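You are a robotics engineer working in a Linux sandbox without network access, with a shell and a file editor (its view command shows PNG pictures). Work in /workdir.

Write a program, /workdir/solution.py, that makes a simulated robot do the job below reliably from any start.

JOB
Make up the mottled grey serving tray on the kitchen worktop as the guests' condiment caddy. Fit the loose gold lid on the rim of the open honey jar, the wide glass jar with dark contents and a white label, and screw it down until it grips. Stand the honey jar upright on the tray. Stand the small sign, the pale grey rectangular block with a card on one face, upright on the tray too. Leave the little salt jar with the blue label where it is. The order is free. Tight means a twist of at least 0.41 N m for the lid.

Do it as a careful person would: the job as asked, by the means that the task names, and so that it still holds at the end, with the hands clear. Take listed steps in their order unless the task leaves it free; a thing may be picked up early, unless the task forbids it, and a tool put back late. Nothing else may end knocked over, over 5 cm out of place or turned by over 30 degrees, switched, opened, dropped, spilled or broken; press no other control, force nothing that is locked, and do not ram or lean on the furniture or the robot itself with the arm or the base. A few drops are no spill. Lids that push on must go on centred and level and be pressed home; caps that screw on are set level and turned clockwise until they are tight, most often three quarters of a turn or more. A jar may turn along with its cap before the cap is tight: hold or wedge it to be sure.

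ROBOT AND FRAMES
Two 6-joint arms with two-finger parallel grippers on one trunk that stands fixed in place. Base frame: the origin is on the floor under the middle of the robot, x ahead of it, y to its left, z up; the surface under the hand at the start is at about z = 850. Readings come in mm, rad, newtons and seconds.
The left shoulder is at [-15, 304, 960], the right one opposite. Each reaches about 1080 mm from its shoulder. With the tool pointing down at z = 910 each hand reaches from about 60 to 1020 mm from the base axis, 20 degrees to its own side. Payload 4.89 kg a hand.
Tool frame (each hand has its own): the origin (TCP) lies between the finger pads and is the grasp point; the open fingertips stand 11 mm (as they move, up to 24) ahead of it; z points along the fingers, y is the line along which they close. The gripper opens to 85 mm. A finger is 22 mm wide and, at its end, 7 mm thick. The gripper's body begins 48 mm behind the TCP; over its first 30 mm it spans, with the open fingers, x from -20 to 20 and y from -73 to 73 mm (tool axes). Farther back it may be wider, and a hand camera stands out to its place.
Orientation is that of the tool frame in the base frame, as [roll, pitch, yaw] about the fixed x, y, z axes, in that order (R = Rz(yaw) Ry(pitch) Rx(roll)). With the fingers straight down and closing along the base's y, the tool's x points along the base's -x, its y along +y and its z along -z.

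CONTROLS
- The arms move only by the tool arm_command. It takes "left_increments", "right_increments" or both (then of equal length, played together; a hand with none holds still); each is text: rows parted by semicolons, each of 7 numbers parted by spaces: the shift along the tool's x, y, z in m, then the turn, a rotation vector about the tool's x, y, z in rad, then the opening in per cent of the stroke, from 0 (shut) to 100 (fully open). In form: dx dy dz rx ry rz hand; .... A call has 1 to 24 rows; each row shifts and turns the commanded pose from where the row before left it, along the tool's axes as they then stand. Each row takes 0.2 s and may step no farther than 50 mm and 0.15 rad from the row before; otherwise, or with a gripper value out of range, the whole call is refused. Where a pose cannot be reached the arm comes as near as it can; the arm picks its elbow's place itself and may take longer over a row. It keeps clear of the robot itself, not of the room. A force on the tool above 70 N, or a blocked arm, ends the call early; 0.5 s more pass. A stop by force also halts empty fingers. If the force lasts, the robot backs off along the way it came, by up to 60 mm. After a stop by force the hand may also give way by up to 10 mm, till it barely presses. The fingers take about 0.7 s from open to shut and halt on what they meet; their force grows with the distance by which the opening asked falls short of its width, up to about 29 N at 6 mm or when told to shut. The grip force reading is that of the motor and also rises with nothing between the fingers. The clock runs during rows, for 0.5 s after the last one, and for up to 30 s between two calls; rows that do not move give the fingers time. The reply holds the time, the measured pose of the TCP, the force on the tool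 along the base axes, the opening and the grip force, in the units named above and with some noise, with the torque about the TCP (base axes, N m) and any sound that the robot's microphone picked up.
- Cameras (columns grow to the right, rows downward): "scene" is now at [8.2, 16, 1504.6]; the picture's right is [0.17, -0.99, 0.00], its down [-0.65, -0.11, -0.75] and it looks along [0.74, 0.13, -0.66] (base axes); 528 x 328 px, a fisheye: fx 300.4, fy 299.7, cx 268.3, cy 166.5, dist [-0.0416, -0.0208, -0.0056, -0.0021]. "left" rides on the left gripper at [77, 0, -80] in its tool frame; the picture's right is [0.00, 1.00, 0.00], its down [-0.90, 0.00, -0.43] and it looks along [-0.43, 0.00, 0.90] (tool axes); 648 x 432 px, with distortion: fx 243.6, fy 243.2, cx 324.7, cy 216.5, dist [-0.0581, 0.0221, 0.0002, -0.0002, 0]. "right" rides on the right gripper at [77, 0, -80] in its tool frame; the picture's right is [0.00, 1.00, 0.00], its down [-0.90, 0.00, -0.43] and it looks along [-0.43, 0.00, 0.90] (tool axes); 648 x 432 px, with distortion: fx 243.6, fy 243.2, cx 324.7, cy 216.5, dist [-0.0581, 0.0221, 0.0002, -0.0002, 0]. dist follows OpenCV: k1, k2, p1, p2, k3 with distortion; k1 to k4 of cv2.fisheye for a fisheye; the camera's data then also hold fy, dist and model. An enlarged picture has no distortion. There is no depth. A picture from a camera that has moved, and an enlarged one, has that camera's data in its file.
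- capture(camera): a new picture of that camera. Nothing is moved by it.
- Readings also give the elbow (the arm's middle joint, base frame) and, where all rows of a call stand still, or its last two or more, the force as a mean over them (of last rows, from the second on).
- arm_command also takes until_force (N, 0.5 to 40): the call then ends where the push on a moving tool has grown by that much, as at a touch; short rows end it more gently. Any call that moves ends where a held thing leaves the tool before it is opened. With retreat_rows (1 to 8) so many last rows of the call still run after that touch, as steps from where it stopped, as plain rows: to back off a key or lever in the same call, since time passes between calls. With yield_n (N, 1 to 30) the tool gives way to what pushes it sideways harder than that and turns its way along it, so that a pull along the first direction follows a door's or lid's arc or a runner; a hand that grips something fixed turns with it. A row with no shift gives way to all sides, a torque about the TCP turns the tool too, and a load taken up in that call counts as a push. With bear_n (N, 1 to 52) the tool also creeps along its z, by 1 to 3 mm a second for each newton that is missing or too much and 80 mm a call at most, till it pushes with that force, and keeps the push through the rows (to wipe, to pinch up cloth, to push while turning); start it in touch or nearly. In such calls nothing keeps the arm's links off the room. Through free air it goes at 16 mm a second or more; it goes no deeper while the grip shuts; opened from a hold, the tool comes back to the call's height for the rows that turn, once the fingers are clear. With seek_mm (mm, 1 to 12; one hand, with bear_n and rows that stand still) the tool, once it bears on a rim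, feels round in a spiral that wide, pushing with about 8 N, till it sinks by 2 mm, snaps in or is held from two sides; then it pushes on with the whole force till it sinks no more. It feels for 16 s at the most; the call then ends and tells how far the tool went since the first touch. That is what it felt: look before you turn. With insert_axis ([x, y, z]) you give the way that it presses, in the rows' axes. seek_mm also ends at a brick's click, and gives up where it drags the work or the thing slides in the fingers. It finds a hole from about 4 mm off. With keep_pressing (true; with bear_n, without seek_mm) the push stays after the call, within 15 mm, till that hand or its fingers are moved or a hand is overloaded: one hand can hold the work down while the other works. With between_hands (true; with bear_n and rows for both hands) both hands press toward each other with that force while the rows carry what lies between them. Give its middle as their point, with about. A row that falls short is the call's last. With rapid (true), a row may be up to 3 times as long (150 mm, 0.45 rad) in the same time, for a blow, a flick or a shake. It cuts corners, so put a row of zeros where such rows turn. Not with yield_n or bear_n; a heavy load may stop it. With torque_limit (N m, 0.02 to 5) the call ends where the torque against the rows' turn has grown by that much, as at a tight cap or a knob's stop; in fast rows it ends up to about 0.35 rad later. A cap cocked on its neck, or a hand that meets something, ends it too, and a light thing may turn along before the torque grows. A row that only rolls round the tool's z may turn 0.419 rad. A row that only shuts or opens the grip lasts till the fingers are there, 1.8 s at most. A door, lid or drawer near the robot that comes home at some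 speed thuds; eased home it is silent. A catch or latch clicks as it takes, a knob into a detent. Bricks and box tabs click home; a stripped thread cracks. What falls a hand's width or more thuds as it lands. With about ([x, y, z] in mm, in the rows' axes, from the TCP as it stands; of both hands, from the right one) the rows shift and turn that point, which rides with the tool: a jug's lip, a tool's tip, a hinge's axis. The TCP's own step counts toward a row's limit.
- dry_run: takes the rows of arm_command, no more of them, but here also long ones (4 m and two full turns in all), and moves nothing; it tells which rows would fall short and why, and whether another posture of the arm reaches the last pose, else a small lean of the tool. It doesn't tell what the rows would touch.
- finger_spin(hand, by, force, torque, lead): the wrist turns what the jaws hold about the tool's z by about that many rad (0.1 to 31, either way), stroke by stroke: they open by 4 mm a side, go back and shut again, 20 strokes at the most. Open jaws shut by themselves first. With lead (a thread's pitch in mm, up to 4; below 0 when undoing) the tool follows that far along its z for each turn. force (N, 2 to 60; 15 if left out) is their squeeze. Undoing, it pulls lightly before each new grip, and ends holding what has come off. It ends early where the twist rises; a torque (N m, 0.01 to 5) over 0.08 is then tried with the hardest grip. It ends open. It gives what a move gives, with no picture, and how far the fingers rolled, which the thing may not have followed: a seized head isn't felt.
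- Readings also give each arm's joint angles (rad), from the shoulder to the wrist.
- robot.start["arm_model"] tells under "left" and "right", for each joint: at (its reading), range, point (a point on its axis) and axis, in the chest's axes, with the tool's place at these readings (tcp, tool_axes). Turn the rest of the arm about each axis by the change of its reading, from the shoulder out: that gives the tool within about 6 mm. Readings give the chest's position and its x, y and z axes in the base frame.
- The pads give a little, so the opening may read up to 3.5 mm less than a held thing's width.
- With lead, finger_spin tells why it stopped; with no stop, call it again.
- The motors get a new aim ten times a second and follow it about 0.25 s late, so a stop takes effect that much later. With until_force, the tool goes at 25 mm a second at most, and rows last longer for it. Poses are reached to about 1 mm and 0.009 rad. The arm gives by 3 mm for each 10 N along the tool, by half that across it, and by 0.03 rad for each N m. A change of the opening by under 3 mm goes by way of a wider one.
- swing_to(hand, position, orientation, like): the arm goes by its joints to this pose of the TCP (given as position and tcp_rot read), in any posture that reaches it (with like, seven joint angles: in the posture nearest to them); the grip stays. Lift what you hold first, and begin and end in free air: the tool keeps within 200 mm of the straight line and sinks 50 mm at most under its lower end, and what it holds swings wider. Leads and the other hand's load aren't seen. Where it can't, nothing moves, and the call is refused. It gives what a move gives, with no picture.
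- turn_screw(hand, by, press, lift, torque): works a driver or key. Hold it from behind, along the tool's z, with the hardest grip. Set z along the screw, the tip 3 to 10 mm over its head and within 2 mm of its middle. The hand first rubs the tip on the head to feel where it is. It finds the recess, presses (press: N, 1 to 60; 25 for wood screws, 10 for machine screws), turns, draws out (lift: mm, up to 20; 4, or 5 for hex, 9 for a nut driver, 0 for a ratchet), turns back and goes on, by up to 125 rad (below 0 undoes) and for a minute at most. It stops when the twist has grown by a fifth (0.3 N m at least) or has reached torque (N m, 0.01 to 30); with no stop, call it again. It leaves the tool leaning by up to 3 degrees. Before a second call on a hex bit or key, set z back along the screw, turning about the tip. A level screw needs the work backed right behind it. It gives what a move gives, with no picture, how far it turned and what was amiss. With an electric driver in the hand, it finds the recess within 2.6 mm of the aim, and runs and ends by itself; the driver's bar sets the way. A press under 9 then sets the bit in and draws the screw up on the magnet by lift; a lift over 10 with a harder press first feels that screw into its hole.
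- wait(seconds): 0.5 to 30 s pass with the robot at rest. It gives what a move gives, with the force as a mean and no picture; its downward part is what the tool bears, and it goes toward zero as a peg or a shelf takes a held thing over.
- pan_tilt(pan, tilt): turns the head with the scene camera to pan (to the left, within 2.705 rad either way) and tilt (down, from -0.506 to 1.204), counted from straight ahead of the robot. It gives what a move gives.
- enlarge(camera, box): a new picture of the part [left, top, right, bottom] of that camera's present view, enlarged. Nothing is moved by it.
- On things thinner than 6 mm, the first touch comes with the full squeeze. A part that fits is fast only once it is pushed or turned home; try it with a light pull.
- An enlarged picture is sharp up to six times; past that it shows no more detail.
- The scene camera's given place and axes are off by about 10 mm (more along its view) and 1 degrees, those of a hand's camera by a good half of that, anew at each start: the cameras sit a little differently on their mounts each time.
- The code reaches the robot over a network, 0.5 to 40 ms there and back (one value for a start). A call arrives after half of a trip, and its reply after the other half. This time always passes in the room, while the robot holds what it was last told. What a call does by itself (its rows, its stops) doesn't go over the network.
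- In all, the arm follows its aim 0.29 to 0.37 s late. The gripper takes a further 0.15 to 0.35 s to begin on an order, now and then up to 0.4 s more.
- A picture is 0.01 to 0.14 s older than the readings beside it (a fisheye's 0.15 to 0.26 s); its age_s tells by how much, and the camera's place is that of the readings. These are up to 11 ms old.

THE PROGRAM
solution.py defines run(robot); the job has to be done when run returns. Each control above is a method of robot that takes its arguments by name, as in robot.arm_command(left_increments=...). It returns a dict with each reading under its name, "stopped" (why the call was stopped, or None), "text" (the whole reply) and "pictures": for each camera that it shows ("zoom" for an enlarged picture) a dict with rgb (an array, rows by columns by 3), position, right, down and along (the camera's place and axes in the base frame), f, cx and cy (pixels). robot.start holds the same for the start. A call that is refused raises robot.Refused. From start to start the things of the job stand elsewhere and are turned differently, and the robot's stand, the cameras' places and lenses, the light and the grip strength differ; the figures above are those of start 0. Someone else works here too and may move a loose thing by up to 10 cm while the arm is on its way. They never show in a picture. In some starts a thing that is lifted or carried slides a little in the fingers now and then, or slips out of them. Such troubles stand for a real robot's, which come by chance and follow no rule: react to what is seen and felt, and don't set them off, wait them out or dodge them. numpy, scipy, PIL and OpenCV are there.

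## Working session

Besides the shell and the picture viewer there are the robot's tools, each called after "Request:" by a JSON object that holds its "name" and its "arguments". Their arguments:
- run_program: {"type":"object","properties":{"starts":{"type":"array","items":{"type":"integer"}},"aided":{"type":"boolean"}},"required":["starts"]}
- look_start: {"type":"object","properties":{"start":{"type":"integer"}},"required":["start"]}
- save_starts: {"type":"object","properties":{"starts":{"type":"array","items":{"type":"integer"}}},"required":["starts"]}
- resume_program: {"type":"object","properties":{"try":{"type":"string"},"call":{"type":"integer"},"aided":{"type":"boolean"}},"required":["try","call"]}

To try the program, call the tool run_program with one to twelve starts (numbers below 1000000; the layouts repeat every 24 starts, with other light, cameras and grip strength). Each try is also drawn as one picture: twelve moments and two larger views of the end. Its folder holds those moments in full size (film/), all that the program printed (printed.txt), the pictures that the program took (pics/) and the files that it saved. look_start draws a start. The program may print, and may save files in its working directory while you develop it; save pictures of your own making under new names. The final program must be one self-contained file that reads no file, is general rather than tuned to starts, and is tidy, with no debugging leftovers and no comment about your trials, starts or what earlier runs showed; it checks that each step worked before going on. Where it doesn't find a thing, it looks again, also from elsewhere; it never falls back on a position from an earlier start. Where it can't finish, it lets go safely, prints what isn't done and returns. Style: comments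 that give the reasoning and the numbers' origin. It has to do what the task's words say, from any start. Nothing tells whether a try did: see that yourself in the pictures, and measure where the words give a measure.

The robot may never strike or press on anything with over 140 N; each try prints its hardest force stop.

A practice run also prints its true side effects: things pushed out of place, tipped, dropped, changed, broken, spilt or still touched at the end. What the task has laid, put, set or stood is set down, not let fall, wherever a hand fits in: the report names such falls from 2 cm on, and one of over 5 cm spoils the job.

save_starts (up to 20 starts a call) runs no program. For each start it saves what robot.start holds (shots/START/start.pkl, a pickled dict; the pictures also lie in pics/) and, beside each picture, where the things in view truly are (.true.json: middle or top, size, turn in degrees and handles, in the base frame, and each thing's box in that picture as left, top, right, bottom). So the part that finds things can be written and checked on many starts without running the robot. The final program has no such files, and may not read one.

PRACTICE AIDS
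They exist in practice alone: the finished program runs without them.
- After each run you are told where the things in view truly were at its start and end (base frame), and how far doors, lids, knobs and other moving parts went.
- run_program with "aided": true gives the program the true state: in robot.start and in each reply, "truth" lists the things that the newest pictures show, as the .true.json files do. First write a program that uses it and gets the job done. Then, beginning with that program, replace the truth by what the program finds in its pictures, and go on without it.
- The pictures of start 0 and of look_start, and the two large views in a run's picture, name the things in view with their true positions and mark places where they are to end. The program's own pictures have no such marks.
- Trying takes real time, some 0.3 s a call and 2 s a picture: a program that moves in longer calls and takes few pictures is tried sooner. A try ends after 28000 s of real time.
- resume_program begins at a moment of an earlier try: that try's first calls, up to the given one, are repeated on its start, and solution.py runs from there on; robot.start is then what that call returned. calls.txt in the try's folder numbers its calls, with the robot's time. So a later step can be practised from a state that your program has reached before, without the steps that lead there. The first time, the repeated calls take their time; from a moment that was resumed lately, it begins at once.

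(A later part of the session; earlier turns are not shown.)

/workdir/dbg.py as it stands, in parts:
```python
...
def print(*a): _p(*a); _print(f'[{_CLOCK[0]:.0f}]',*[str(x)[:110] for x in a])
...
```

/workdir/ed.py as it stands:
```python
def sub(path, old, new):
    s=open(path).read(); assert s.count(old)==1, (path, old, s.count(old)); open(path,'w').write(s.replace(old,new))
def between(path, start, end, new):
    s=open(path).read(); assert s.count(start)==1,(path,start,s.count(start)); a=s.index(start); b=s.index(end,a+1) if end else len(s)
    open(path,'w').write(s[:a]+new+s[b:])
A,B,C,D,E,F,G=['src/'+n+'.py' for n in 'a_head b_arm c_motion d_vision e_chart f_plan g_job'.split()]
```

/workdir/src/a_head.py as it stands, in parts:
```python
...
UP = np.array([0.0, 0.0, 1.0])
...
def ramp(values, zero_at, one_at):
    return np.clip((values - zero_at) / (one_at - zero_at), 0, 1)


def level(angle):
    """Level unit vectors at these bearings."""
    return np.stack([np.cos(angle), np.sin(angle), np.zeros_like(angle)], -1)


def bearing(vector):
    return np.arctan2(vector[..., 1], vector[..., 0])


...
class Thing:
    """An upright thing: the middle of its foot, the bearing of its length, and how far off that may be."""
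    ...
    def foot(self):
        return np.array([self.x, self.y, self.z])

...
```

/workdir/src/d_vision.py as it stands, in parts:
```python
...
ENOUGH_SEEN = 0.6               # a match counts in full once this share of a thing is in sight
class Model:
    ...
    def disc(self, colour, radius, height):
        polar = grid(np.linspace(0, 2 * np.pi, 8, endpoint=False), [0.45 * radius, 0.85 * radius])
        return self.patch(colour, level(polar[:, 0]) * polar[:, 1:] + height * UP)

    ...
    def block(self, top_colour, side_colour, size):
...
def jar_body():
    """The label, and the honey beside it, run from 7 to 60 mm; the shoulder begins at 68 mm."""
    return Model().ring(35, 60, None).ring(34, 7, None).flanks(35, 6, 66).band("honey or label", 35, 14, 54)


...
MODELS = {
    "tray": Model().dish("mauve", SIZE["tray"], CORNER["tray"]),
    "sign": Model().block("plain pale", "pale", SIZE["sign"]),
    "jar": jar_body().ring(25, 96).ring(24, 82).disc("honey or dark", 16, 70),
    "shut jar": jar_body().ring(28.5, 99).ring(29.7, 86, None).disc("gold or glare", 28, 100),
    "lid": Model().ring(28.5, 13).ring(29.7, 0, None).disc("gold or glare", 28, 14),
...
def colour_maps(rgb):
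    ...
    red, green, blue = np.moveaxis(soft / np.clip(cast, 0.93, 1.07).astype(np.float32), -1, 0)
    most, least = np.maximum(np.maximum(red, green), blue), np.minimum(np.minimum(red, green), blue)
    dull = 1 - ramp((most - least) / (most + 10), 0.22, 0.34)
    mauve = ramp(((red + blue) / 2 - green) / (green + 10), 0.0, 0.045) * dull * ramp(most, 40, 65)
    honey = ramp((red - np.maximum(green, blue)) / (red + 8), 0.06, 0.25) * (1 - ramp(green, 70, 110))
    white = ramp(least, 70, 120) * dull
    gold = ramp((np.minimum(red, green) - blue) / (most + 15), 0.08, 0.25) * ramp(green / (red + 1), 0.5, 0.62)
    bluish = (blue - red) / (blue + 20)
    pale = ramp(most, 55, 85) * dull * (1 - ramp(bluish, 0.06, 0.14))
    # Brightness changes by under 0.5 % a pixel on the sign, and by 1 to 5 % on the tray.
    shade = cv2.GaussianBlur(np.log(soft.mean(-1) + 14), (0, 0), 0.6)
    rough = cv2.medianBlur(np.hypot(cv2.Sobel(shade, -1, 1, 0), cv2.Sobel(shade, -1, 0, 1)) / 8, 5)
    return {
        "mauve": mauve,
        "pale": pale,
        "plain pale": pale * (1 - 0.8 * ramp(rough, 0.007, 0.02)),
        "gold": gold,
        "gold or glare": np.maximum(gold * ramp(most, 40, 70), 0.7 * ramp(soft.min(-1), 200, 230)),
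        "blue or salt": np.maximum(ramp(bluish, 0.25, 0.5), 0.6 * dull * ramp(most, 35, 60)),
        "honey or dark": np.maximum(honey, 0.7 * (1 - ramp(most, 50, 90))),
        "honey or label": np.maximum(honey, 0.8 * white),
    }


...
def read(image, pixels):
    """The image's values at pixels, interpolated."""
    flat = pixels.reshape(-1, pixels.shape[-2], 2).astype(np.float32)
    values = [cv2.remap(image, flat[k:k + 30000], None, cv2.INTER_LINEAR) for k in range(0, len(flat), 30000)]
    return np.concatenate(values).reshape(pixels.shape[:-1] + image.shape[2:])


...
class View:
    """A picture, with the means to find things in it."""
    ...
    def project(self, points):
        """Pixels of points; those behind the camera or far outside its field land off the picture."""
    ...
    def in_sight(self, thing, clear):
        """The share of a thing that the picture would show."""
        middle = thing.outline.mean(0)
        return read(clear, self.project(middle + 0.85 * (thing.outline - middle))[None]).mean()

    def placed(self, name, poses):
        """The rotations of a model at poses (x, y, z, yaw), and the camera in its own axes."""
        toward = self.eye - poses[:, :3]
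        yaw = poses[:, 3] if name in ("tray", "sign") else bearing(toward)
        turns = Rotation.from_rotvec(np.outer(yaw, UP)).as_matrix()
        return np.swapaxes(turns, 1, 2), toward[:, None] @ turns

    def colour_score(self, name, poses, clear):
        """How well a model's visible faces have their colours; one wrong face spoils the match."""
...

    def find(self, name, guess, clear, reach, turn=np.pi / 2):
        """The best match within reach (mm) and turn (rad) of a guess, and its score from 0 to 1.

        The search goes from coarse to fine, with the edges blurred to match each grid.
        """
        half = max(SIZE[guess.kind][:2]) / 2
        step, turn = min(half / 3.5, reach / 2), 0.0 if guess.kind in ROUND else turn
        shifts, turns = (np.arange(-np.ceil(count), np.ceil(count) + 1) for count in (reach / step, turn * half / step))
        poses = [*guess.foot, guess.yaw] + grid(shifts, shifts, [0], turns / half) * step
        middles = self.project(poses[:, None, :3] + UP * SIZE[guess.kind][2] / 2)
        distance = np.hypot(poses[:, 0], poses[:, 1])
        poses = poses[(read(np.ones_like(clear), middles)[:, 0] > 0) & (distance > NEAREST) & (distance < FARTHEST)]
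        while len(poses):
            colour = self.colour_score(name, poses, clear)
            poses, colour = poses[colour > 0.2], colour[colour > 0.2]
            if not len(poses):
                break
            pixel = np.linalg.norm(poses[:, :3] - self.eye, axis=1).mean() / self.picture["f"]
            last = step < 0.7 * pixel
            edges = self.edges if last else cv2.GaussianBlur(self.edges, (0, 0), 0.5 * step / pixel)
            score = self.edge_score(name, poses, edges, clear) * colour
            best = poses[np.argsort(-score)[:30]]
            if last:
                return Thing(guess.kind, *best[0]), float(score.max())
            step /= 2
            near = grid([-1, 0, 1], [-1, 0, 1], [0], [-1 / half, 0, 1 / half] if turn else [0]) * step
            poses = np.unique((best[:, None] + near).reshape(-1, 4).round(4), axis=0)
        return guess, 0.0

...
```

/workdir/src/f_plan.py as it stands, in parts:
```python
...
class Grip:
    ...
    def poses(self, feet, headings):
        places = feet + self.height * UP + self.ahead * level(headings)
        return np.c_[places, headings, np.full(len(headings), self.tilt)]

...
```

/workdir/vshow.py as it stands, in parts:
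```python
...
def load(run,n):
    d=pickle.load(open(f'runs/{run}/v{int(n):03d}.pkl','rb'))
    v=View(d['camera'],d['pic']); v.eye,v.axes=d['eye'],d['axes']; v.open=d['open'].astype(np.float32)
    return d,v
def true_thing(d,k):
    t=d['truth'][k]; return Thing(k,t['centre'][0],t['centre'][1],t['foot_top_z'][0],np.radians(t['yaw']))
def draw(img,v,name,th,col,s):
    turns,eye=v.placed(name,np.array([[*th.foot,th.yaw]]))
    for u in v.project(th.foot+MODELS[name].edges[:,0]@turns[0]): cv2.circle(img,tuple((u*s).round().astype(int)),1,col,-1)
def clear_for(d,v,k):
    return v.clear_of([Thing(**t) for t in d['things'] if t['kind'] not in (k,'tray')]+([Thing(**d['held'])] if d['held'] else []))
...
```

View /workdir/runs/021_start49/film.png

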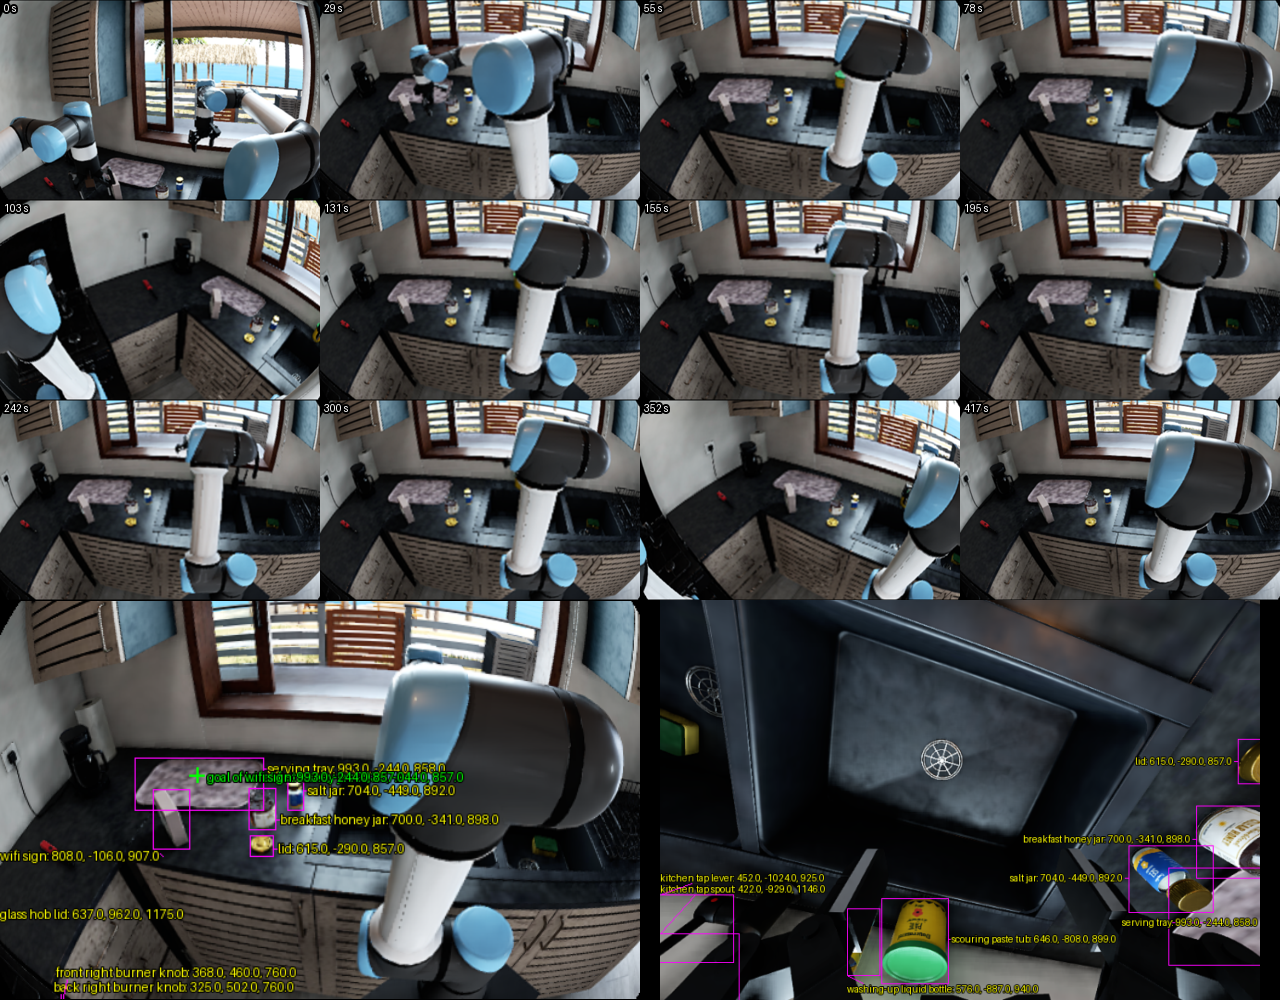

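```bash
cd /workdir && cat vshow.py; python3 vshow.py /tmp/a.png 021_start49:2:jar 021_start49:4:jar 021_start49:12:jar 021_start49:14:jar
```

```text
"""python3 vshow.py out run:n[:kind] ...  -- saved views with the true (green) and found (red) models."""
import sys,pickle,glob,numpy as np,cv2
exec(''.join(open(f).read() for f in sorted(glob.glob('src/[a-e]_*.py'))))
def load(run,n):
    d=pickle.load(open(f'runs/{run}/v{int(n):03d}.pkl','rb'))
    v=View(d['camera'],d['pic']); v.eye,v.axes=d['eye'],d['axes']; v.open=d['open'].astype(np.float32)
    return d,v
def true_thing(d,k):
    t=d['truth'][k]; return Thing(k,t['centre'][0],t['centre'][1],t['foot_top_z'][0],np.radians(t['yaw']))
def draw(img,v,name,th,col,s):
    turns,eye=v.placed(name,np.array([[*th.foot,th.yaw]]))
    for u in v.project(th.foot+MODELS[name].edges[:,0]@turns[0]): cv2.circle(img,tuple((u*s).round().astype(int)),1,col,-1)
def clear_for(d,v,k):
    return v.clear_of([Thing(**t) for t in d['things'] if t['kind'] not in (k,'tray')]+([Thing(**d['held'])] if d['held'] else []))
if __name__=='__main__':
    ims=[]
    for a in sys.argv[2:]:
        run,n,*k=a.split(':'); d,v=load(run,n); s=700/v.rgb.shape[1]
        img=cv2.resize(v.rgb,None,fx=s,fy=s).copy()
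        for kind in k:
            name='shut jar' if kind=='jar' and d['lid_on'] else kind
            clear=clear_for(d,v,kind); th=true_thing(d,kind)
            img[cv2.resize(clear,img.shape[1::-1])<.5,2]=140
            f,sc=v.find(name,th,clear,130); g,sc0=v.find(name,th,clear,10,0.1)
            P=np.array([[*g.foot,g.yaw]])
            print(a,'in_sight %.2f'%v.in_sight(th,clear),'true %.2f (col %.2f edge %.2f)'%(sc0,v.colour_score(name,P,clear)[0],v.edge_score(name,P,v.edges,clear)[0]),'wide %.2f'%sc,(f.foot-th.foot).round(),'%.0f'%np.degrees(wrap(2*(f.yaw-th.yaw))/2))
            draw(img,v,name,th,(0,255,0),s); draw(img,v,name,f,(255,0,0),s)
        cv2.putText(img,a,(4,14),0,.5,(255,255,0)); ims.append(img)
    H=max(len(i) for i in ims); ims=[cv2.copyMakeBorder(i,0,H-len(i),0,0,0) for i in ims]
    if len(ims)%2: ims.append(0*ims[0])
    cv2.imwrite(sys.argv[1],np.vstack([np.hstack(ims[i:i+2]) for i in range(0,len(ims),2)])[...,::-1])
021_start49:2:jar in_sight 1.00 true 0.23 (col 0.39 edge 0.59) wide 0.24 [-16.   6.   0.] -0
021_start49:4:jar in_sight 1.00 true 0.19 (col 0.35 edge 0.53) wide 0.20 [-16.  18.   0.] -0
021_start49:12:jar in_sight 1.00 true 0.28 (col 0.46 edge 0.60) wide 0.28 [-1. -1.  0.] -0
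021_start49:14:jar in_sight 1.00 true 0.22 (col 0.37 edge 0.60) wide 0.22 [-1. -1.  0.] -0
```

View /tmp/a.png

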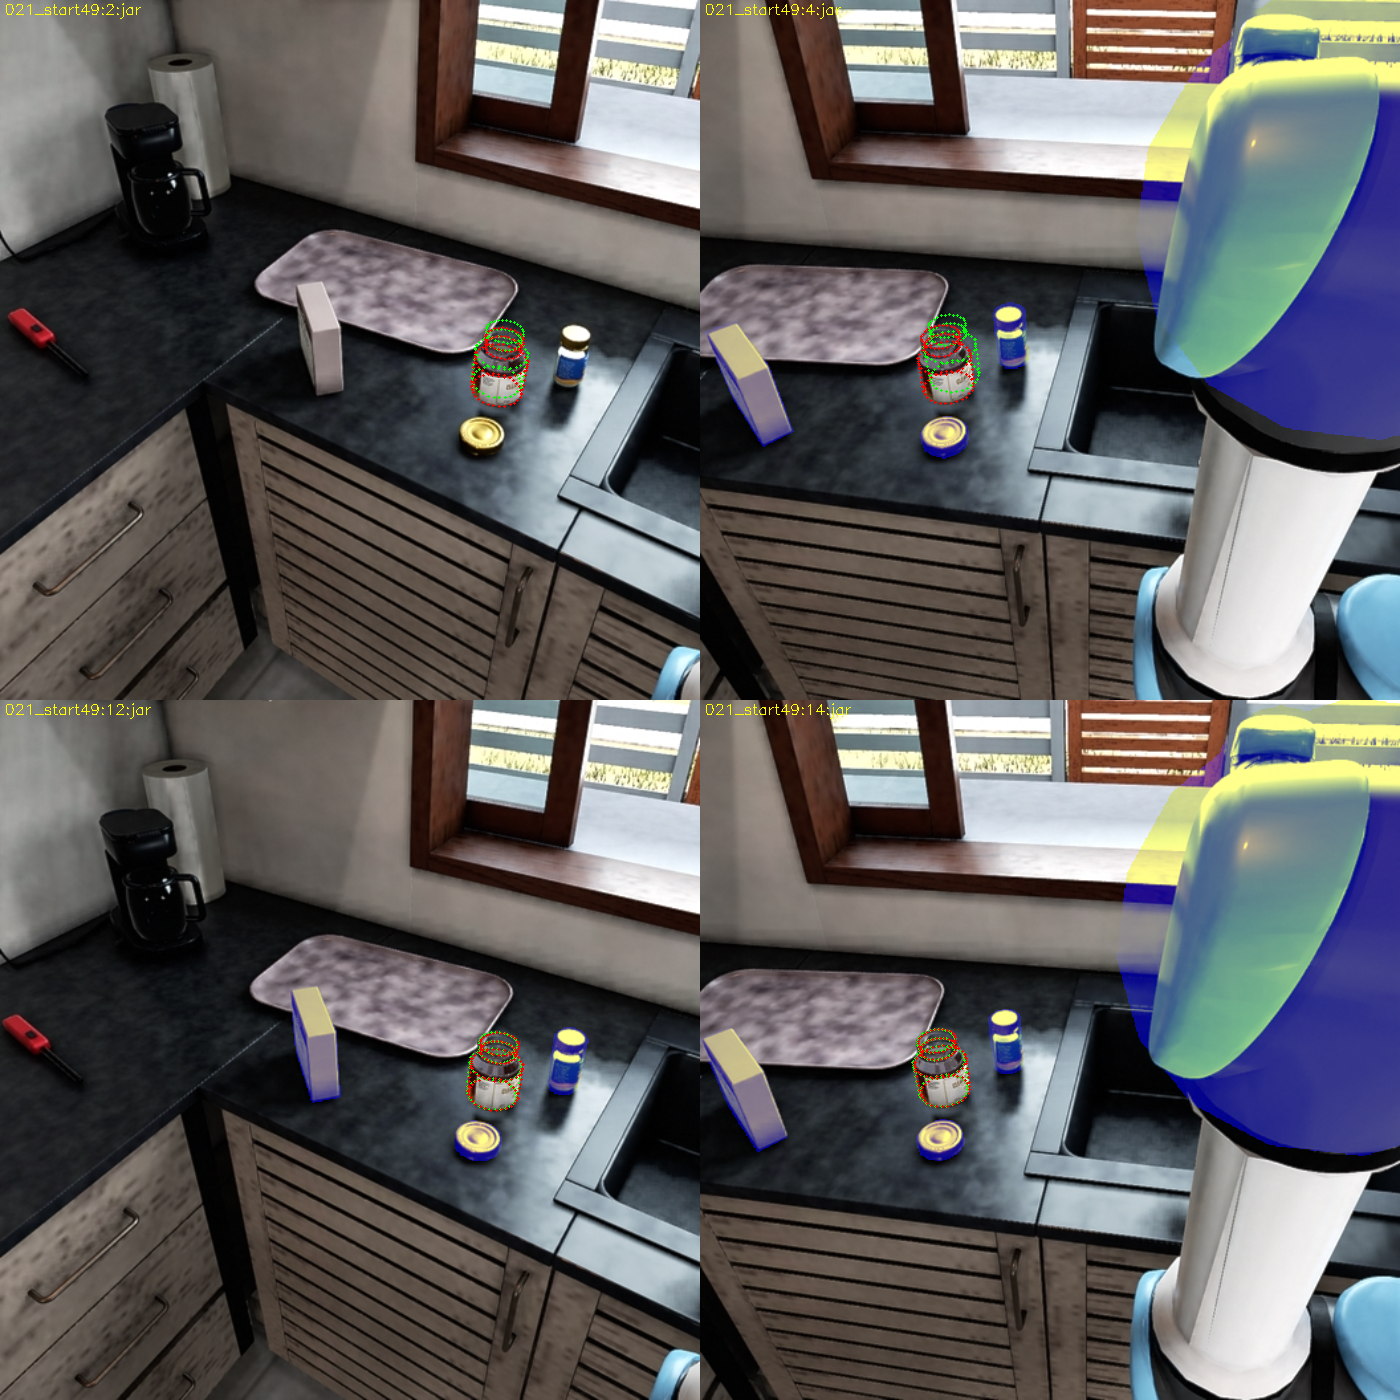

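```bash
cd /workdir && cat > /tmp/z.py <<'E'
exec(open('vshow.py').read().split("if __name__")[0])
ims=[]
for n in (2,12,14,4):
    d,v=load('021_start49',n); th=true_thing(d,'jar')
    if n==4: th=replace(th,x=th.x+198,y=th.y-473)
    if n==14: th=replace(th,x=th.x+226,y=th.y-494)
    c=v.project(th.foot+50*UP).astype(int); r=60
    crop=lambda a: cv2.resize(a[max(c[1]-r,0):c[1]+r,max(c[0]-r,0):c[0]+r],(300,300),interpolation=cv2.INTER_NEAREST)
    g=lambda k: np.repeat((crop(v.colours[k])*255).astype(np.uint8)[...,None],3,-1)
    ims.append(np.vstack([crop(v.rgb),g('honey or dark'),g('honey or label')]))
cv2.imwrite('/tmp/a.png',np.hstack(ims)[...,::-1])
E
python3 /tmp/z.py; python3 - <<'E'
import json,glob,numpy as np
seen={}
for s in range(24):
    T={}
    for f in glob.glob(f'shots/{s}/pics/*.true.json'):
        j=json.load(open(f)); j=j if isinstance(j,list) else j.get('things',j)
        for t in j: T[t['name']+('' if t['name']!='lid' or t['size'][0]>50 else '2')]=t
    main=['serving tray','breakfast honey jar','wifi sign','lid','salt jar']
    print(s,' '.join(f"{k.split()[-1]}({T[k]['centre'][0]:.0f},{T[k]['centre'][1]:.0f})" for k in main if k in T),'|',' '.join(f"{k.split()[-2:]}({t['centre'][0]:.0f},{t['centre'][1]:.0f},{t['centre'][2]:.0f})".replace("'","").replace(', ',' ') for k,t in T.items() if k not in main and t['centre'][2]>850 and k!='lid2'))
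    for k,t in T.items(): seen[k]=t
for k,t in seen.items(): print(k,t.get('size'),t.get('foot_top_z'),t.get('yaw'))
E
```

```text
0 tray(1052,-221) jar(716,-174) sign(903,-2) lid(615,-290) jar(748,-341) | 
1 tray(994,-244) jar(700,-341) sign(808,-106) lid(615,-290) jar(704,-449) | 
2 tray(1072,-257) jar(858,-177) sign(916,-23) lid(651,-325) jar(783,-376) | 
3 tray(1078,-272) jar(890,-155) sign(952,31) lid(651,-254) jar(818,-270) | 
4 tray(1042,-329) jar(803,-129) sign(949,-39) lid(686,-290) jar(717,-391) | 
5 tray(1088,-203) jar(704,-199) sign(871,24) lid(615,-290) jar(724,-365) | 
6 tray(1069,-229) jar(834,-68) sign(981,47) lid(651,-254) jar(779,-309) | 
7 tray(1073,-145) jar(710,-184) sign(867,81) lid(615,-290) jar(786,-303) | 
8 tray(901,-428) jar(697,-172) sign(967,-75) lid(615,-290) jar(644,-445) | 
9 tray(1044,-177) jar(776,-74) sign(901,-7) lid(615,-290) | 
10 tray(953,-319) jar(607,-181) sign(822,-41) lid(615,-290) jar(649,-440) | 
11 tray(1024,-308) jar(735,-107) sign(955,-95) lid(615,-290) jar(718,-371) | 
12 tray(1013,-396) jar(766,-167) sign(1002,-142) lid(651,-325) jar(738,-483) | 
13 tray(850,613) jar(595,401) sign(560,560) lid(590,230) | 
14 tray(969,-241) jar(758,-104) sign(901,5) lid(651,-254) jar(665,-339) | 
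15 tray(1088,-185) jar(677,-161) sign(896,54) lid(615,-290) jar(784,-305) | 
16 tray(896,480) jar(694,412) sign(606,566) | 
17 tray(1054,-218) jar(761,-153) sign(885,-135) lid(615,-290) jar(750,-339) | 
18 tray(1041,-232) jar(733,-215) sign(877,-77) lid(615,-290) jar(737,-352) | 
19 tray(1072,-229) jar(694,-140) sign(883,-37) lid(615,-290) jar(767,-321) | 
20 tray(991,-300) jar(722,-128) sign(887,56) lid(615,-290) jar(699,-390) | 
21 tray(874,493) jar(604,360) sign(598,476) lid(590,230) | 
22 tray(825,563) jar(686,276) sign(626,643) lid(590,230) jar(669,180) | 
23 tray(794,485) jar(549,423) sign(518,626) lid(590,230) | [lighter trigger](413,920,872)
breakfast honey jar [70.0, 70.0, 96.0] [850.0, 946.0] -131.0
serving tray [260.0, 420.0, 16.0] [850.0, 866.0] -177.0
wifi sign [120.0, 40.0, 115.0] [850.0, 965.0] -129.0
lid [60.0, 59.0, 14.0] [850.0, 864.0] 0.0
salt jar [44.0, 44.0, 85.0] [850.0, 935.0] 0.0
lighter trigger None None None
```

View /tmp/a.png

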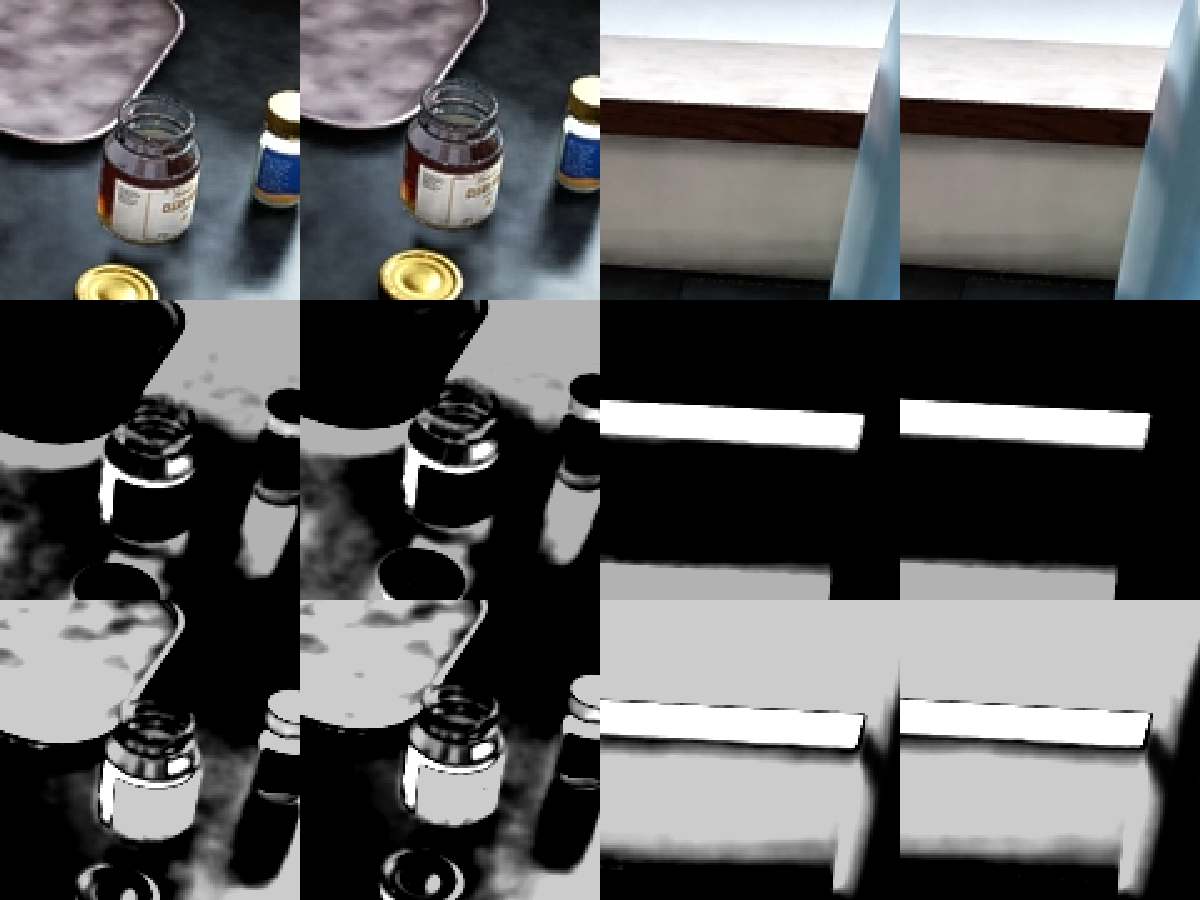

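```bash
cd /workdir && cat > t_scores.py <<'E'
"""python3 t_scores.py tag part  -- true and best false scores of saved views (part 0/1)."""
import sys,os
exec(open('vshow.py').read().split("if __name__")[0])
import time
tag,part=sys.argv[1],int(sys.argv[2]); kinds=sys.argv[3].split(',')
if os.path.exists(f'var_{tag}.py'): exec(open(f'var_{tag}.py').read())
EX=[None]
_cs=View.colour_score
def cs(self,name,poses,clear):
    r=_cs(self,name,poses,clear)
    if EX[0] is not None:
        th,mid,R=EX[0]
        r=np.where((np.linalg.norm(poses[:,:2]-th.foot[:2],axis=1)<(70 if th.kind!='tray' else 200))|(np.linalg.norm(poses[:,:2]-mid[:2],axis=1)>R),0,r)
    return r
View.colour_score=cs
runs=sorted(r.split('/')[1] for r in glob.glob('runs/02[0-9]_*')+glob.glob('runs/018_*'))[part::2]
out=[]
for run in runs:
    files=sorted(glob.glob(f'runs/{run}/v*.pkl'))[:30]; last=pickle.load(open(files[-1],'rb'))['truth']
    for f in files:
        n=int(f[-7:-4])
        d=pickle.load(open(f,'rb'))
        if n==1 or (d['camera']!='scene' and n%3): continue
        d,v=load(run,n); d['truth']={**{k:t for k,t in last.items() if k in('salt','tray')},**d['truth']}
        tray=true_thing(d,'tray'); mid=tray.foot-180*level(bearing(tray.foot))
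        for k in kinds:
            if k not in d['truth'] or (d['held'] and d['held']['kind']==k) or (k=='lid' and d['lid_on']): continue
            name='shut jar' if k=='jar' and d['lid_on'] else k
            th=true_thing(d,k); clear=clear_for(d,v,k); share=v.in_sight(th,clear)
            EX[0]=None; g,s=v.find(name,th,clear,45 if n<5 else 14,0.15) if share>0.45 else (th,np.nan)
            EX[0]=(g,mid,float(os.environ.get('R',900))); f_,sf=v.find(name,replace(tray,kind=k),clear,600.)
            out.append(dict(run=run,n=n,cam=d['camera'],name=name,share=share,true=s,false=sf,err=np.linalg.norm((g.foot-th.foot)[:2]),at=f_.foot.round(),r=np.linalg.norm((f_.foot-mid)[:2]),dist=np.linalg.norm(th.foot-v.eye)))
pickle.dump(out,open(f'/tmp/sc_{tag}_{part}.pkl','wb'))
E
cat > t_scores2.py <<'E'
import sys,pickle,numpy as np
for tag in sys.argv[1:]:
    D=sum((pickle.load(open(f'/tmp/sc_{tag}_{p}.pkl','rb')) for p in (0,1)),[])
    print('==',tag)
    for name in sorted({d['name'] for d in D}):
        for head in (True,False):
            E=[d for d in D if d['name']==name and (d['cam']=='scene')==head]
            t=np.array([d['true'] for d in E if d['share']>0.7]); f=np.array([d['false'] for d in E])
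            if len(t): print(f"{name:9s}{'head' if head else 'hand'} n={len(t)}/{len(f)} true pct 0,2,10,50:",np.percentile(t,[0,2,10,50]).round(2),' false pct 50,90,98,100:',np.percentile(f,[50,90,98,100]).round(2),'worst',[(d['run'][:3]+d['run'][9:],d['n'],int(d['r'])) for d in sorted(E,key=lambda d:-d['false'])[:3]])
E
export OMP_NUM_THREADS=1; time (timeout 560 python3 t_scores.py base 0 jar & timeout 560 python3 t_scores.py base 1 jar; wait); python3 t_scores2.py base
```

```text
== base
jar      head n=126/136 true pct 0,2,10,50: [0.2  0.22 0.4  0.53]  false pct 50,90,98,100: [0.23 0.31 0.37 0.37] worst [('02149', 26, 639), ('02149', 18, 637), ('02030', 11, 618)]
jar      hand n=87/175 true pct 0,2,10,50: [0.1  0.27 0.45 0.77]  false pct 50,90,98,100: [0.19 0.25 0.32 0.34] worst [('02020', 15, 413), ('02020', 9, 268), ('02158', 9, 281)]
shut jar head n=33/34 true pct 0,2,10,50: [0.47 0.49 0.53 0.63]  false pct 50,90,98,100: [0.15 0.18 0.22 0.24] worst [('0185', 28, 38), ('02035', 25, 587), ('02023', 28, 677)]
shut jar hand n=57/62 true pct 0,2,10,50: [0.39 0.43 0.51 0.73]  false pct 50,90,98,100: [0.17 0.26 0.32 0.33] worst [('02158', 21, 153), ('02151', 24, 606), ('02019', 18, 175)]
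real	1m9.792s
user	2m9.641s
sys	0m6.828s
```

```bash
cd /workdir && cat > var_iso.py <<'E'
def edge_score(self, name, poses, edges, clear):
        turns, eye = self.placed(name, poses)
        point, along, first, second = np.moveaxis(MODELS[name].edges, 1, 0)
        faces = sum((((eye - point) * normal).sum(-1) > 0).astype(int) for normal in (first, second))
        pixels = self.project(poses[:, None, :3] + point @ turns)
        du, dv = np.moveaxis(self.project(poses[:, None, :3] + (point + along) @ turns) - pixels, -1, 0)
        length = np.hypot(du, dv) + 1e-9
        cos, sin = np.moveaxis(read(edges, pixels), -1, 0)
        twice = (du + 1j * dv) ** 2 / length ** 2
        match = np.maximum(-(cos * twice.real + sin * twice.imag), 0)
        shown = length * ((faces == 1) + (0.2 if name == "sign" else 1.0) * (faces == 2))
        weight = shown * read(clear, pixels)
        total = (weight * match).sum(-1)
        mean = total / (weight.sum(-1) + 1e-6)
        bias = np.abs((weight * (match - mean[:, None]) * twice).sum(-1))
        return (total - bias) / (np.maximum(weight.sum(-1), ENOUGH_SEEN * shown.sum(-1)) + 1e-6)
View.edge_score=edge_score
E
cat > var_glare.py <<'E'
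_cm=colour_maps
def colour_maps(rgb):
    m=_cm(rgb); m['honey or dark']=np.maximum(m['honey or dark'],0.3); return m
E
cat var_iso.py var_glare.py > var_both.py
export OMP_NUM_THREADS=1; for t in iso glare both; do (timeout 560 python3 t_scores.py $t 0 jar & timeout 560 python3 t_scores.py $t 1 jar; wait); done; python3 t_scores2.py iso glare both
```

```text
== iso
jar      head n=126/136 true pct 0,2,10,50: [0.19 0.21 0.36 0.48]  false pct 50,90,98,100: [0.17 0.22 0.24 0.29] worst [('02035', 2, 240), ('01816', 18, 55), ('01822', 9, 435)]
jar      hand n=87/175 true pct 0,2,10,50: [0.07 0.22 0.42 0.74]  false pct 50,90,98,100: [0.15 0.22 0.26 0.33] worst [('02020', 9, 268), ('02158', 9, 281), ('0185', 9, 697)]
shut jar head n=33/34 true pct 0,2,10,50: [0.4  0.42 0.48 0.57]  false pct 50,90,98,100: [0.08 0.11 0.12 0.13] worst [('01814', 24, 69), ('0185', 28, 38), ('02023', 28, 345)]
shut jar hand n=57/62 true pct 0,2,10,50: [0.35 0.37 0.46 0.69]  false pct 50,90,98,100: [0.11 0.23 0.25 0.31] worst [('02151', 24, 607), ('02158', 21, 155), ('01815', 21, 261)]
== glare
jar      head n=126/136 true pct 0,2,10,50: [0.31 0.33 0.4  0.53]  false pct 50,90,98,100: [0.23 0.32 0.37 0.37] worst [('02149', 26, 639), ('02149', 18, 637), ('02030', 11, 618)]
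jar      hand n=87/175 true pct 0,2,10,50: [0.2  0.29 0.47 0.77]  false pct 50,90,98,100: [0.19 0.25 0.32 0.34] worst [('02020', 9, 268), ('02020', 15, 413), ('02158', 9, 281)]
shut jar head n=33/34 true pct 0,2,10,50: [0.47 0.49 0.53 0.63]  false pct 50,90,98,100: [0.15 0.18 0.22 0.24] worst [('0185', 28, 38), ('02035', 25, 587), ('02023', 28, 677)]
shut jar hand n=57/62 true pct 0,2,10,50: [0.39 0.43 0.51 0.73]  false pct 50,90,98,100: [0.17 0.26 0.32 0.33] worst [('02158', 21, 153), ('02151', 24, 606), ('02019', 18, 175)]
== both
jar      head n=126/136 true pct 0,2,10,50: [0.3  0.31 0.36 0.48]  false pct 50,90,98,100: [0.17 0.22 0.25 0.3 ] worst [('02035', 2, 240), ('02159', 2, 206), ('01811', 2, 225)]
jar      hand n=87/175 true pct 0,2,10,50: [0.18 0.24 0.44 0.74]  false pct 50,90,98,100: [0.15 0.23 0.26 0.33] worst [('02020', 9, 268), ('02158', 9, 281), ('0185', 9, 697)]
shut jar head n=33/34 true pct 0,2,10,50: [0.4  0.42 0.48 0.57]  false pct 50,90,98,100: [0.08 0.11 0.12 0.13] worst [('01814', 24, 69), ('0185', 28, 38), ('02023', 28, 345)]
shut jar hand n=57/62 true pct 0,2,10,50: [0.35 0.37 0.46 0.69]  false pct 50,90,98,100: [0.11 0.23 0.25 0.31] worst [('02151', 24, 607), ('02158', 21, 155), ('01815', 21, 261)]
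```

```bash
cd /workdir && export OMP_NUM_THREADS=1; cp var_both.py var_both2.py; time (for t in base2 both2; do (timeout 560 python3 t_scores.py $t 0 lid,salt,sign & timeout 560 python3 t_scores.py $t 1 lid,salt,sign; wait); done); python3 t_scores2.py base2 both2
```

```text
Still running in the background as job /tmp/bash_jobs.1000/0b45570d4a92 (pid 5411).
```

```bash
cd /workdir && cat /tmp/bash_jobs.1000/0b45570d4a92/stdout; grep -n -B6 -A3 "not where" runs/021_start48/log.txt | cut -c1-200
```

```text
== base2
lid      head n=89/100 true pct 0,2,10,50: [0.72 0.73 0.76 0.82]  false pct 50,90,98,100: [0.06 0.41 0.49 0.62] worst [('0188', 12, 452), ('02023', 4, 613), ('0187', 2, 222)]
lid      hand n=71/163 true pct 0,2,10,50: [0.89 0.91 0.92 0.94]  false pct 50,90,98,100: [0.12 0.21 0.42 0.56] worst [('02154', 6, 594), ('02034', 6, 559), ('02033', 6, 672)]
salt     head n=154/207 true pct 0,2,10,50: [0.22 0.24 0.43 0.58]  false pct 50,90,98,100: [0.1  0.34 0.38 0.41] worst [('01822', 2, 289), ('02023', 2, 216), ('01816', 2, 264)]
salt     hand n=48/252 true pct 0,2,10,50: [0.33 0.36 0.44 0.61]  false pct 50,90,98,100: [0.13 0.2  0.26 0.67] worst [('02158', 3, 172), ('02030', 3, 190), ('01822', 3, 190)]
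sign     head n=119/167 true pct 0,2,10,50: [0.38 0.47 0.6  0.76]  false pct 50,90,98,100: [0.46 0.51 0.58 0.6 ] worst [('02149', 29, 424), ('02149', 17, 423), ('02149', 25, 425)]
sign     hand n=97/238 true pct 0,2,10,50: [0.26 0.3  0.42 0.86]  false pct 50,90,98,100: [0.38 0.51 0.6  0.67] worst [('01817', 21, 99), ('02038', 3, 326), ('02033', 3, 367)]
== both2
lid      head n=89/100 true pct 0,2,10,50: [0.69 0.71 0.75 0.8 ]  false pct 50,90,98,100: [0.04 0.34 0.4  0.55] worst [('0188', 12, 452), ('02023', 4, 613), ('0187', 2, 222)]
lid      hand n=71/163 true pct 0,2,10,50: [0.88 0.89 0.9  0.93]  false pct 50,90,98,100: [0.09 0.18 0.36 0.48] worst [('02154', 6, 603), ('02034', 6, 561), ('02158', 6, 539)]
salt     head n=154/207 true pct 0,2,10,50: [0.18 0.2  0.34 0.46]  false pct 50,90,98,100: [0.08 0.29 0.32 0.37] worst [('02023', 2, 218), ('01822', 2, 295), ('01816', 2, 263)]
salt     hand n=48/252 true pct 0,2,10,50: [0.27 0.31 0.39 0.56]  false pct 50,90,98,100: [0.09 0.17 0.23 0.66] worst [('02158', 3, 172), ('02030', 3, 191), ('01822', 3, 188)]
sign     head n=119/167 true pct 0,2,10,50: [0.37 0.4  0.52 0.69]  false pct 50,90,98,100: [0.29 0.38 0.41 0.45] worst [('01812', 27, 569), ('02012', 27, 549), ('01816', 18, 71)]
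sign     hand n=97/238 true pct 0,2,10,50: [0.23 0.28 0.38 0.81]  false pct 50,90,98,100: [0.3  0.41 0.49 0.56] worst [('0189', 3, 361), ('02038', 3, 329), ('02033', 3, 370)]
18-[  87.1]  fol#9 l: jar 0.40/w0.40 (-0.2,0.9 ±0)
19-[  89.6]  fol#10 s: tray 0.98 (1.2,-1.2,-1d ±8) | lid 0.83 (0.3,0.5 ±8) | salt 0.73 (1.3,1.2 ±9) | jar 0.54 (-0.2,0.9 ±0)
20-[  89.6] touch_down 
21-[  92.5]    arm l {'until_force': 5.0} at [855.1 -70.2 955.9] F [0.7 0.2 2.1] M [0.09, 0.0, 0.01] gap 39.9 ose now lies on the row's line, as far along as the tool got
22-[  92.5]   touch_down -> None {'lid': ([615.0, -290.0, 857.0], -45.0, 0), 'jar': ([716.0, -174.0, 898.0], -50.0, 0), 'sign': ([855.0, -72.0, 908.0], -90.0, 1)}
23-[  98.3]  fol#11 l: tray 0.91 (1.4,-1.1,-1d ±8) | salt 0.39/w0.39 (1.3,1.4 ±9) | sign 0.28/w0.43 (-0.9,2.2,0d ±10) | jar 0.45/w0.45 (-0.2,0.9 ±0)
24:[  98.3] Setback: the sign is not where it was expected.
25-[  98.3] make_safe 
26-[  98.3] put_down 
27-[ 106.3] survey 
```

```bash
cd /workdir && python3 - <<'E'
import pickle
D=sum((pickle.load(open(f'/tmp/sc_both2_{p}.pkl','rb')) for p in (0,1)),[])
E=[d for d in D if d['name']=='sign' and d['cam']!='scene' and d['share']>.7]
print([(d['run'],d['n'],round(d['true'],2),int(d['dist'])) for d in sorted(E,key=lambda d:d['true'])[:16]])
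E
grep -n "not where" runs/020_start20/log.txt -B1 | cut -c1-150; python3 vshow.py /tmp/a.png 021_start48:11:sign 020_start20:11:sign 020_start38:21:sign 020_start12:22:sign
```

```text
[('021_start54', 21, 0.23, 465), ('021_start55', 3, 0.23, 419), ('018_start14', 18, 0.28, 395), ('021_start55', 21, 0.29, 489), ('021_start50', 3, 0.31, 335), ('018_start5', 6, 0.33, 276), ('018_start5', 9, 0.35, 275), ('020_start18', 18, 0.35, 376), ('018_start8', 21, 0.35, 471), ('020_start36', 21, 0.37, 458), ('021_start54', 3, 0.38, 331), ('021_start56', 21, 0.38, 471), ('018_start16', 27, 0.38, 398), ('020_start19', 24, 0.43, 439), ('021_start59', 21, 0.44, 471), ('018_start2', 3, 0.51, 324)]
23-[  94.6]  fol#11 l: tray 0.73 (1.6,-2.1,1d ±10) | salt 0.43/w0.43 (-2.0,-1.2 ±9) | sign 0.31/w0.35 (-0.1,-0.2,-1d ±10) | jar 0.21/w0.21 (-0.5,-0.7 
24:[  94.6] Setback: the sign is not where it was expected.
021_start48:11:sign in_sight 1.00 true 0.27 (col 0.67 edge 0.40) wide 0.29 [  1. -25.   0.] -1
020_start20:11:sign in_sight 1.00 true 0.31 (col 0.42 edge 0.74) wide 0.31 [-3. -5.  0.] -2
020_start38:21:sign in_sight 0.50 true 0.42 (col 0.74 edge 0.57) wide 0.42 [-1. -3.  0.] -5
020_start12:22:sign in_sight 0.49 true 0.43 (col 0.57 edge 0.75) wide 0.43 [2. 0. 0.] -1
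```

View /tmp/a.png

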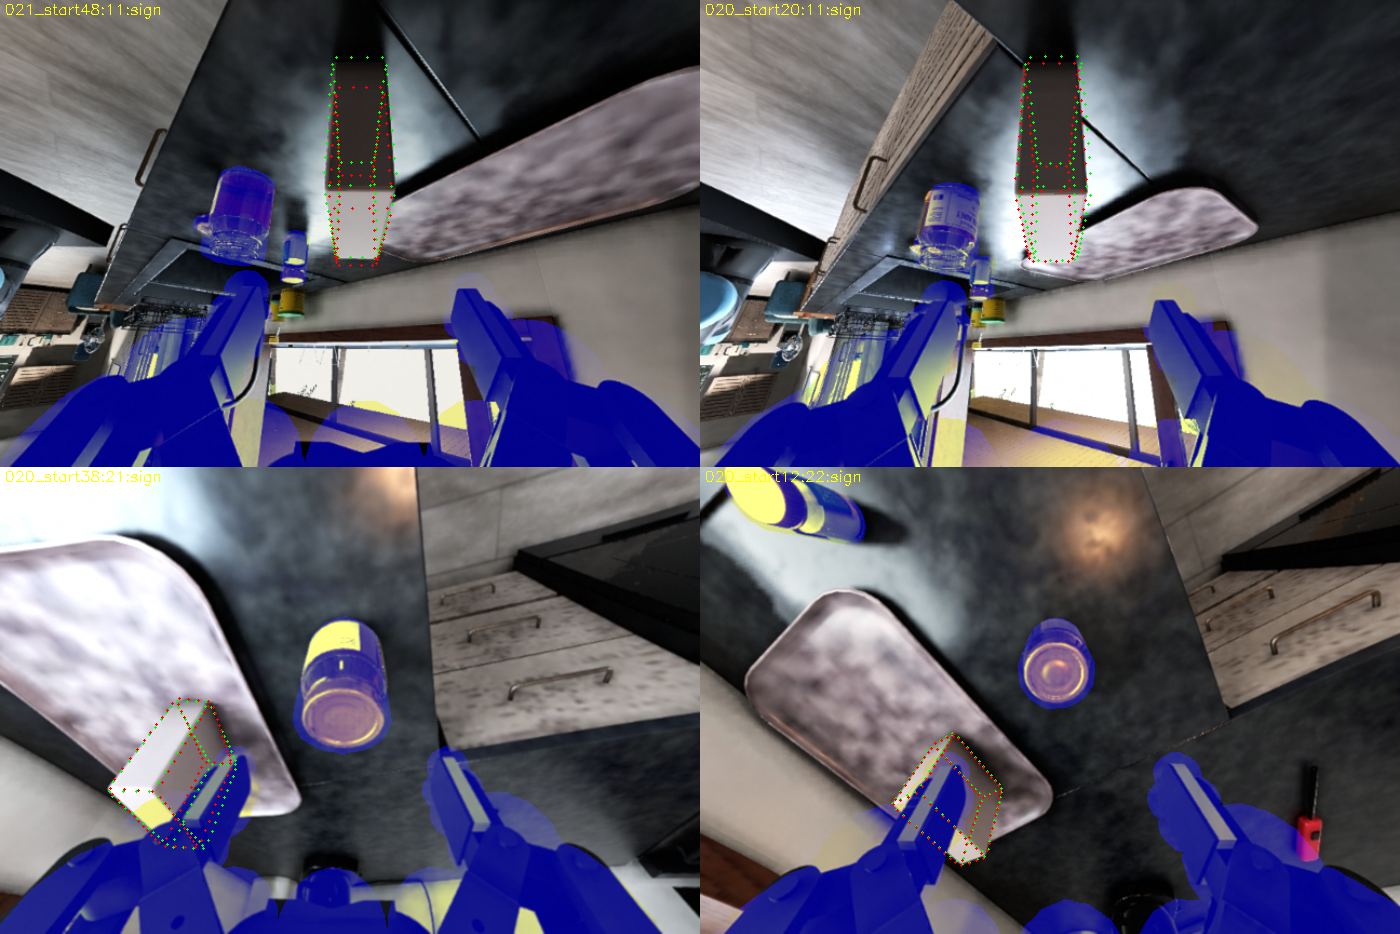

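```bash
cd /workdir && cp -r src /tmp/src_021 && python3 - <<'E'
from ed import *
between(D,'''        length = np.hypot(du, dv) + 1e-9
''','''    def find(''','''        length = np.hypot(du, dv) + 1e-9
        course = ((du + 1j * dv) / length) ** 2
        cos, sin = np.moveaxis(read(edges, pixels), -1, 0)
        match = np.maximum(-cos * course.real - sin * course.imag, 0)
        # Between two faces of the sign there is hardly an edge; its outline is what counts.
        shown = length * ((faces == 1) + (0.2 if name == "sign" else 1.0) * (faces == 2))
        weight = shown * read(clear, pixels)
        seen, matched = weight.sum(-1) + 1e-6, (weight * match).sum(-1)
        # Any long edge in the room matches the parts that run its way, so that much is taken off.
        one_way = np.abs((weight * course * (match - (matched / seen)[:, None])).sum(-1))
        return (matched - one_way) / np.maximum(seen, ENOUGH_SEEN * shown.sum(-1))

''')
sub(D,'''    pale = ramp(most, 55, 85) * dull * (1 - ramp(bluish, 0.06, 0.14))
''','''    grey, light = dull * (1 - ramp(bluish, 0.06, 0.14)), ramp(most, 55, 85)
''')
sub(D,'''        "pale": pale,
        "plain pale": pale * (1 - 0.8 * ramp(rough, 0.007, 0.02)),
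''','''        "pale or shade": grey * np.maximum(light, 0.5),
        "plain pale": grey * light * (1 - 0.8 * ramp(rough, 0.007, 0.02)),
''')
sub(D,'''        "honey or dark": np.maximum(honey, 0.7 * (1 - ramp(most, 50, 90))),
''','''        "honey or sheen": np.maximum(honey, 0.7 - 0.4 * ramp(most, 50, 75)),
''')
sub(D,'.disc("honey or dark", 16, 70)','.disc("honey or sheen", 16, 70)')
sub(D,'block("plain pale", "pale",','block("plain pale", "pale or shade",')
E
export OMP_NUM_THREADS=1 R=480; time (for t in new; do (timeout 570 python3 t_scores.py $t 0 jar,sign & timeout 570 python3 t_scores.py $t 1 jar,sign; wait); done); python3 t_scores2.py new
```

```text
== new
jar      head n=126/136 true pct 0,2,10,50: [0.3  0.31 0.36 0.48]  false pct 50,90,98,100: [0.16 0.22 0.25 0.3 ] worst [('02035', 2, 240), ('01822', 9, 435), ('02159', 2, 206)]
jar      hand n=87/175 true pct 0,2,10,50: [0.18 0.24 0.44 0.74]  false pct 50,90,98,100: [0.16 0.21 0.26 0.33] worst [('02020', 9, 268), ('02158', 9, 281), ('0185', 12, 467)]
shut jar head n=33/34 true pct 0,2,10,50: [0.4  0.42 0.48 0.57]  false pct 50,90,98,100: [0.07 0.1  0.12 0.13] worst [('01814', 24, 69), ('0185', 28, 38), ('02023', 28, 347)]
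shut jar hand n=57/62 true pct 0,2,10,50: [0.35 0.37 0.46 0.69]  false pct 50,90,98,100: [0.11 0.22 0.25 0.25] worst [('02158', 21, 155), ('01815', 21, 261), ('02036', 21, 153)]
sign     head n=119/167 true pct 0,2,10,50: [0.37 0.41 0.54 0.69]  false pct 50,90,98,100: [0.28 0.36 0.41 0.42] worst [('02151', 29, 49), ('01816', 18, 71), ('02027', 30, 48)]
sign     hand n=97/238 true pct 0,2,10,50: [0.23 0.32 0.4  0.81]  false pct 50,90,98,100: [0.31 0.41 0.49 0.56] worst [('0189', 3, 361), ('02038', 3, 329), ('02033', 3, 370)]
real	5m41.751s
user	8m13.284s
sys	2m47.209s
```

```bash
cd /workdir && cat > /tmp/z.py <<'E'
exec(open('vshow.py').read().split("if __name__")[0])
def sheet(items):
    ims=[]
    for d_,false in items:
        d,v=load(d_['run'],d_['n']); s=460/v.rgb.shape[1]; img=cv2.resize(v.rgb,None,fx=s,fy=s).copy(); k=d_['name'].split()[-1]
        clear=clear_for(d,v,k)
        th=Thing(k,*d_['at']) if false else true_thing(d,k)
        f,sc=v.find(d_['name'],th,clear,8,np.pi/2 if false else .1); draw(img,v,d_['name'],f,(255,0,0) if false else (0,255,0),s)
        P=np.array([[*f.foot,f.yaw]])
        cv2.putText(img,f"{d_['run']}:{d_['n']} {k} {sc:.2f} col {v.colour_score(d_['name'],P,clear)[0]:.2f}",(4,14),0,.5,(255,255,0)); ims.append(cv2.resize(img,(460,307)))
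    cv2.imwrite('/tmp/a.png',np.vstack([np.hstack(ims[i:i+3]) for i in range(0,len(ims),3)])[...,::-1])
L=lambda t: sum((pickle.load(open(f'/tmp/sc_{t}_{p}.pkl','rb')) for p in (0,1)),[])
N,B=L('new'),L('both2')
H=[d for d in N if d['name']=='sign' and d['cam']!='scene']
sheet([(d,1) for d in sorted(H,key=lambda d:-d['false'])[:3]]+[(d,1) for d in sorted([d for d in B if d['name']=='salt'],key=lambda d:-d['false'])[:3]]+[(d,0) for d in sorted([d for d in H if d['share']>.7],key=lambda d:d['true'])[:6]])
E
python3 /tmp/z.py
```

```text
(no output)
```

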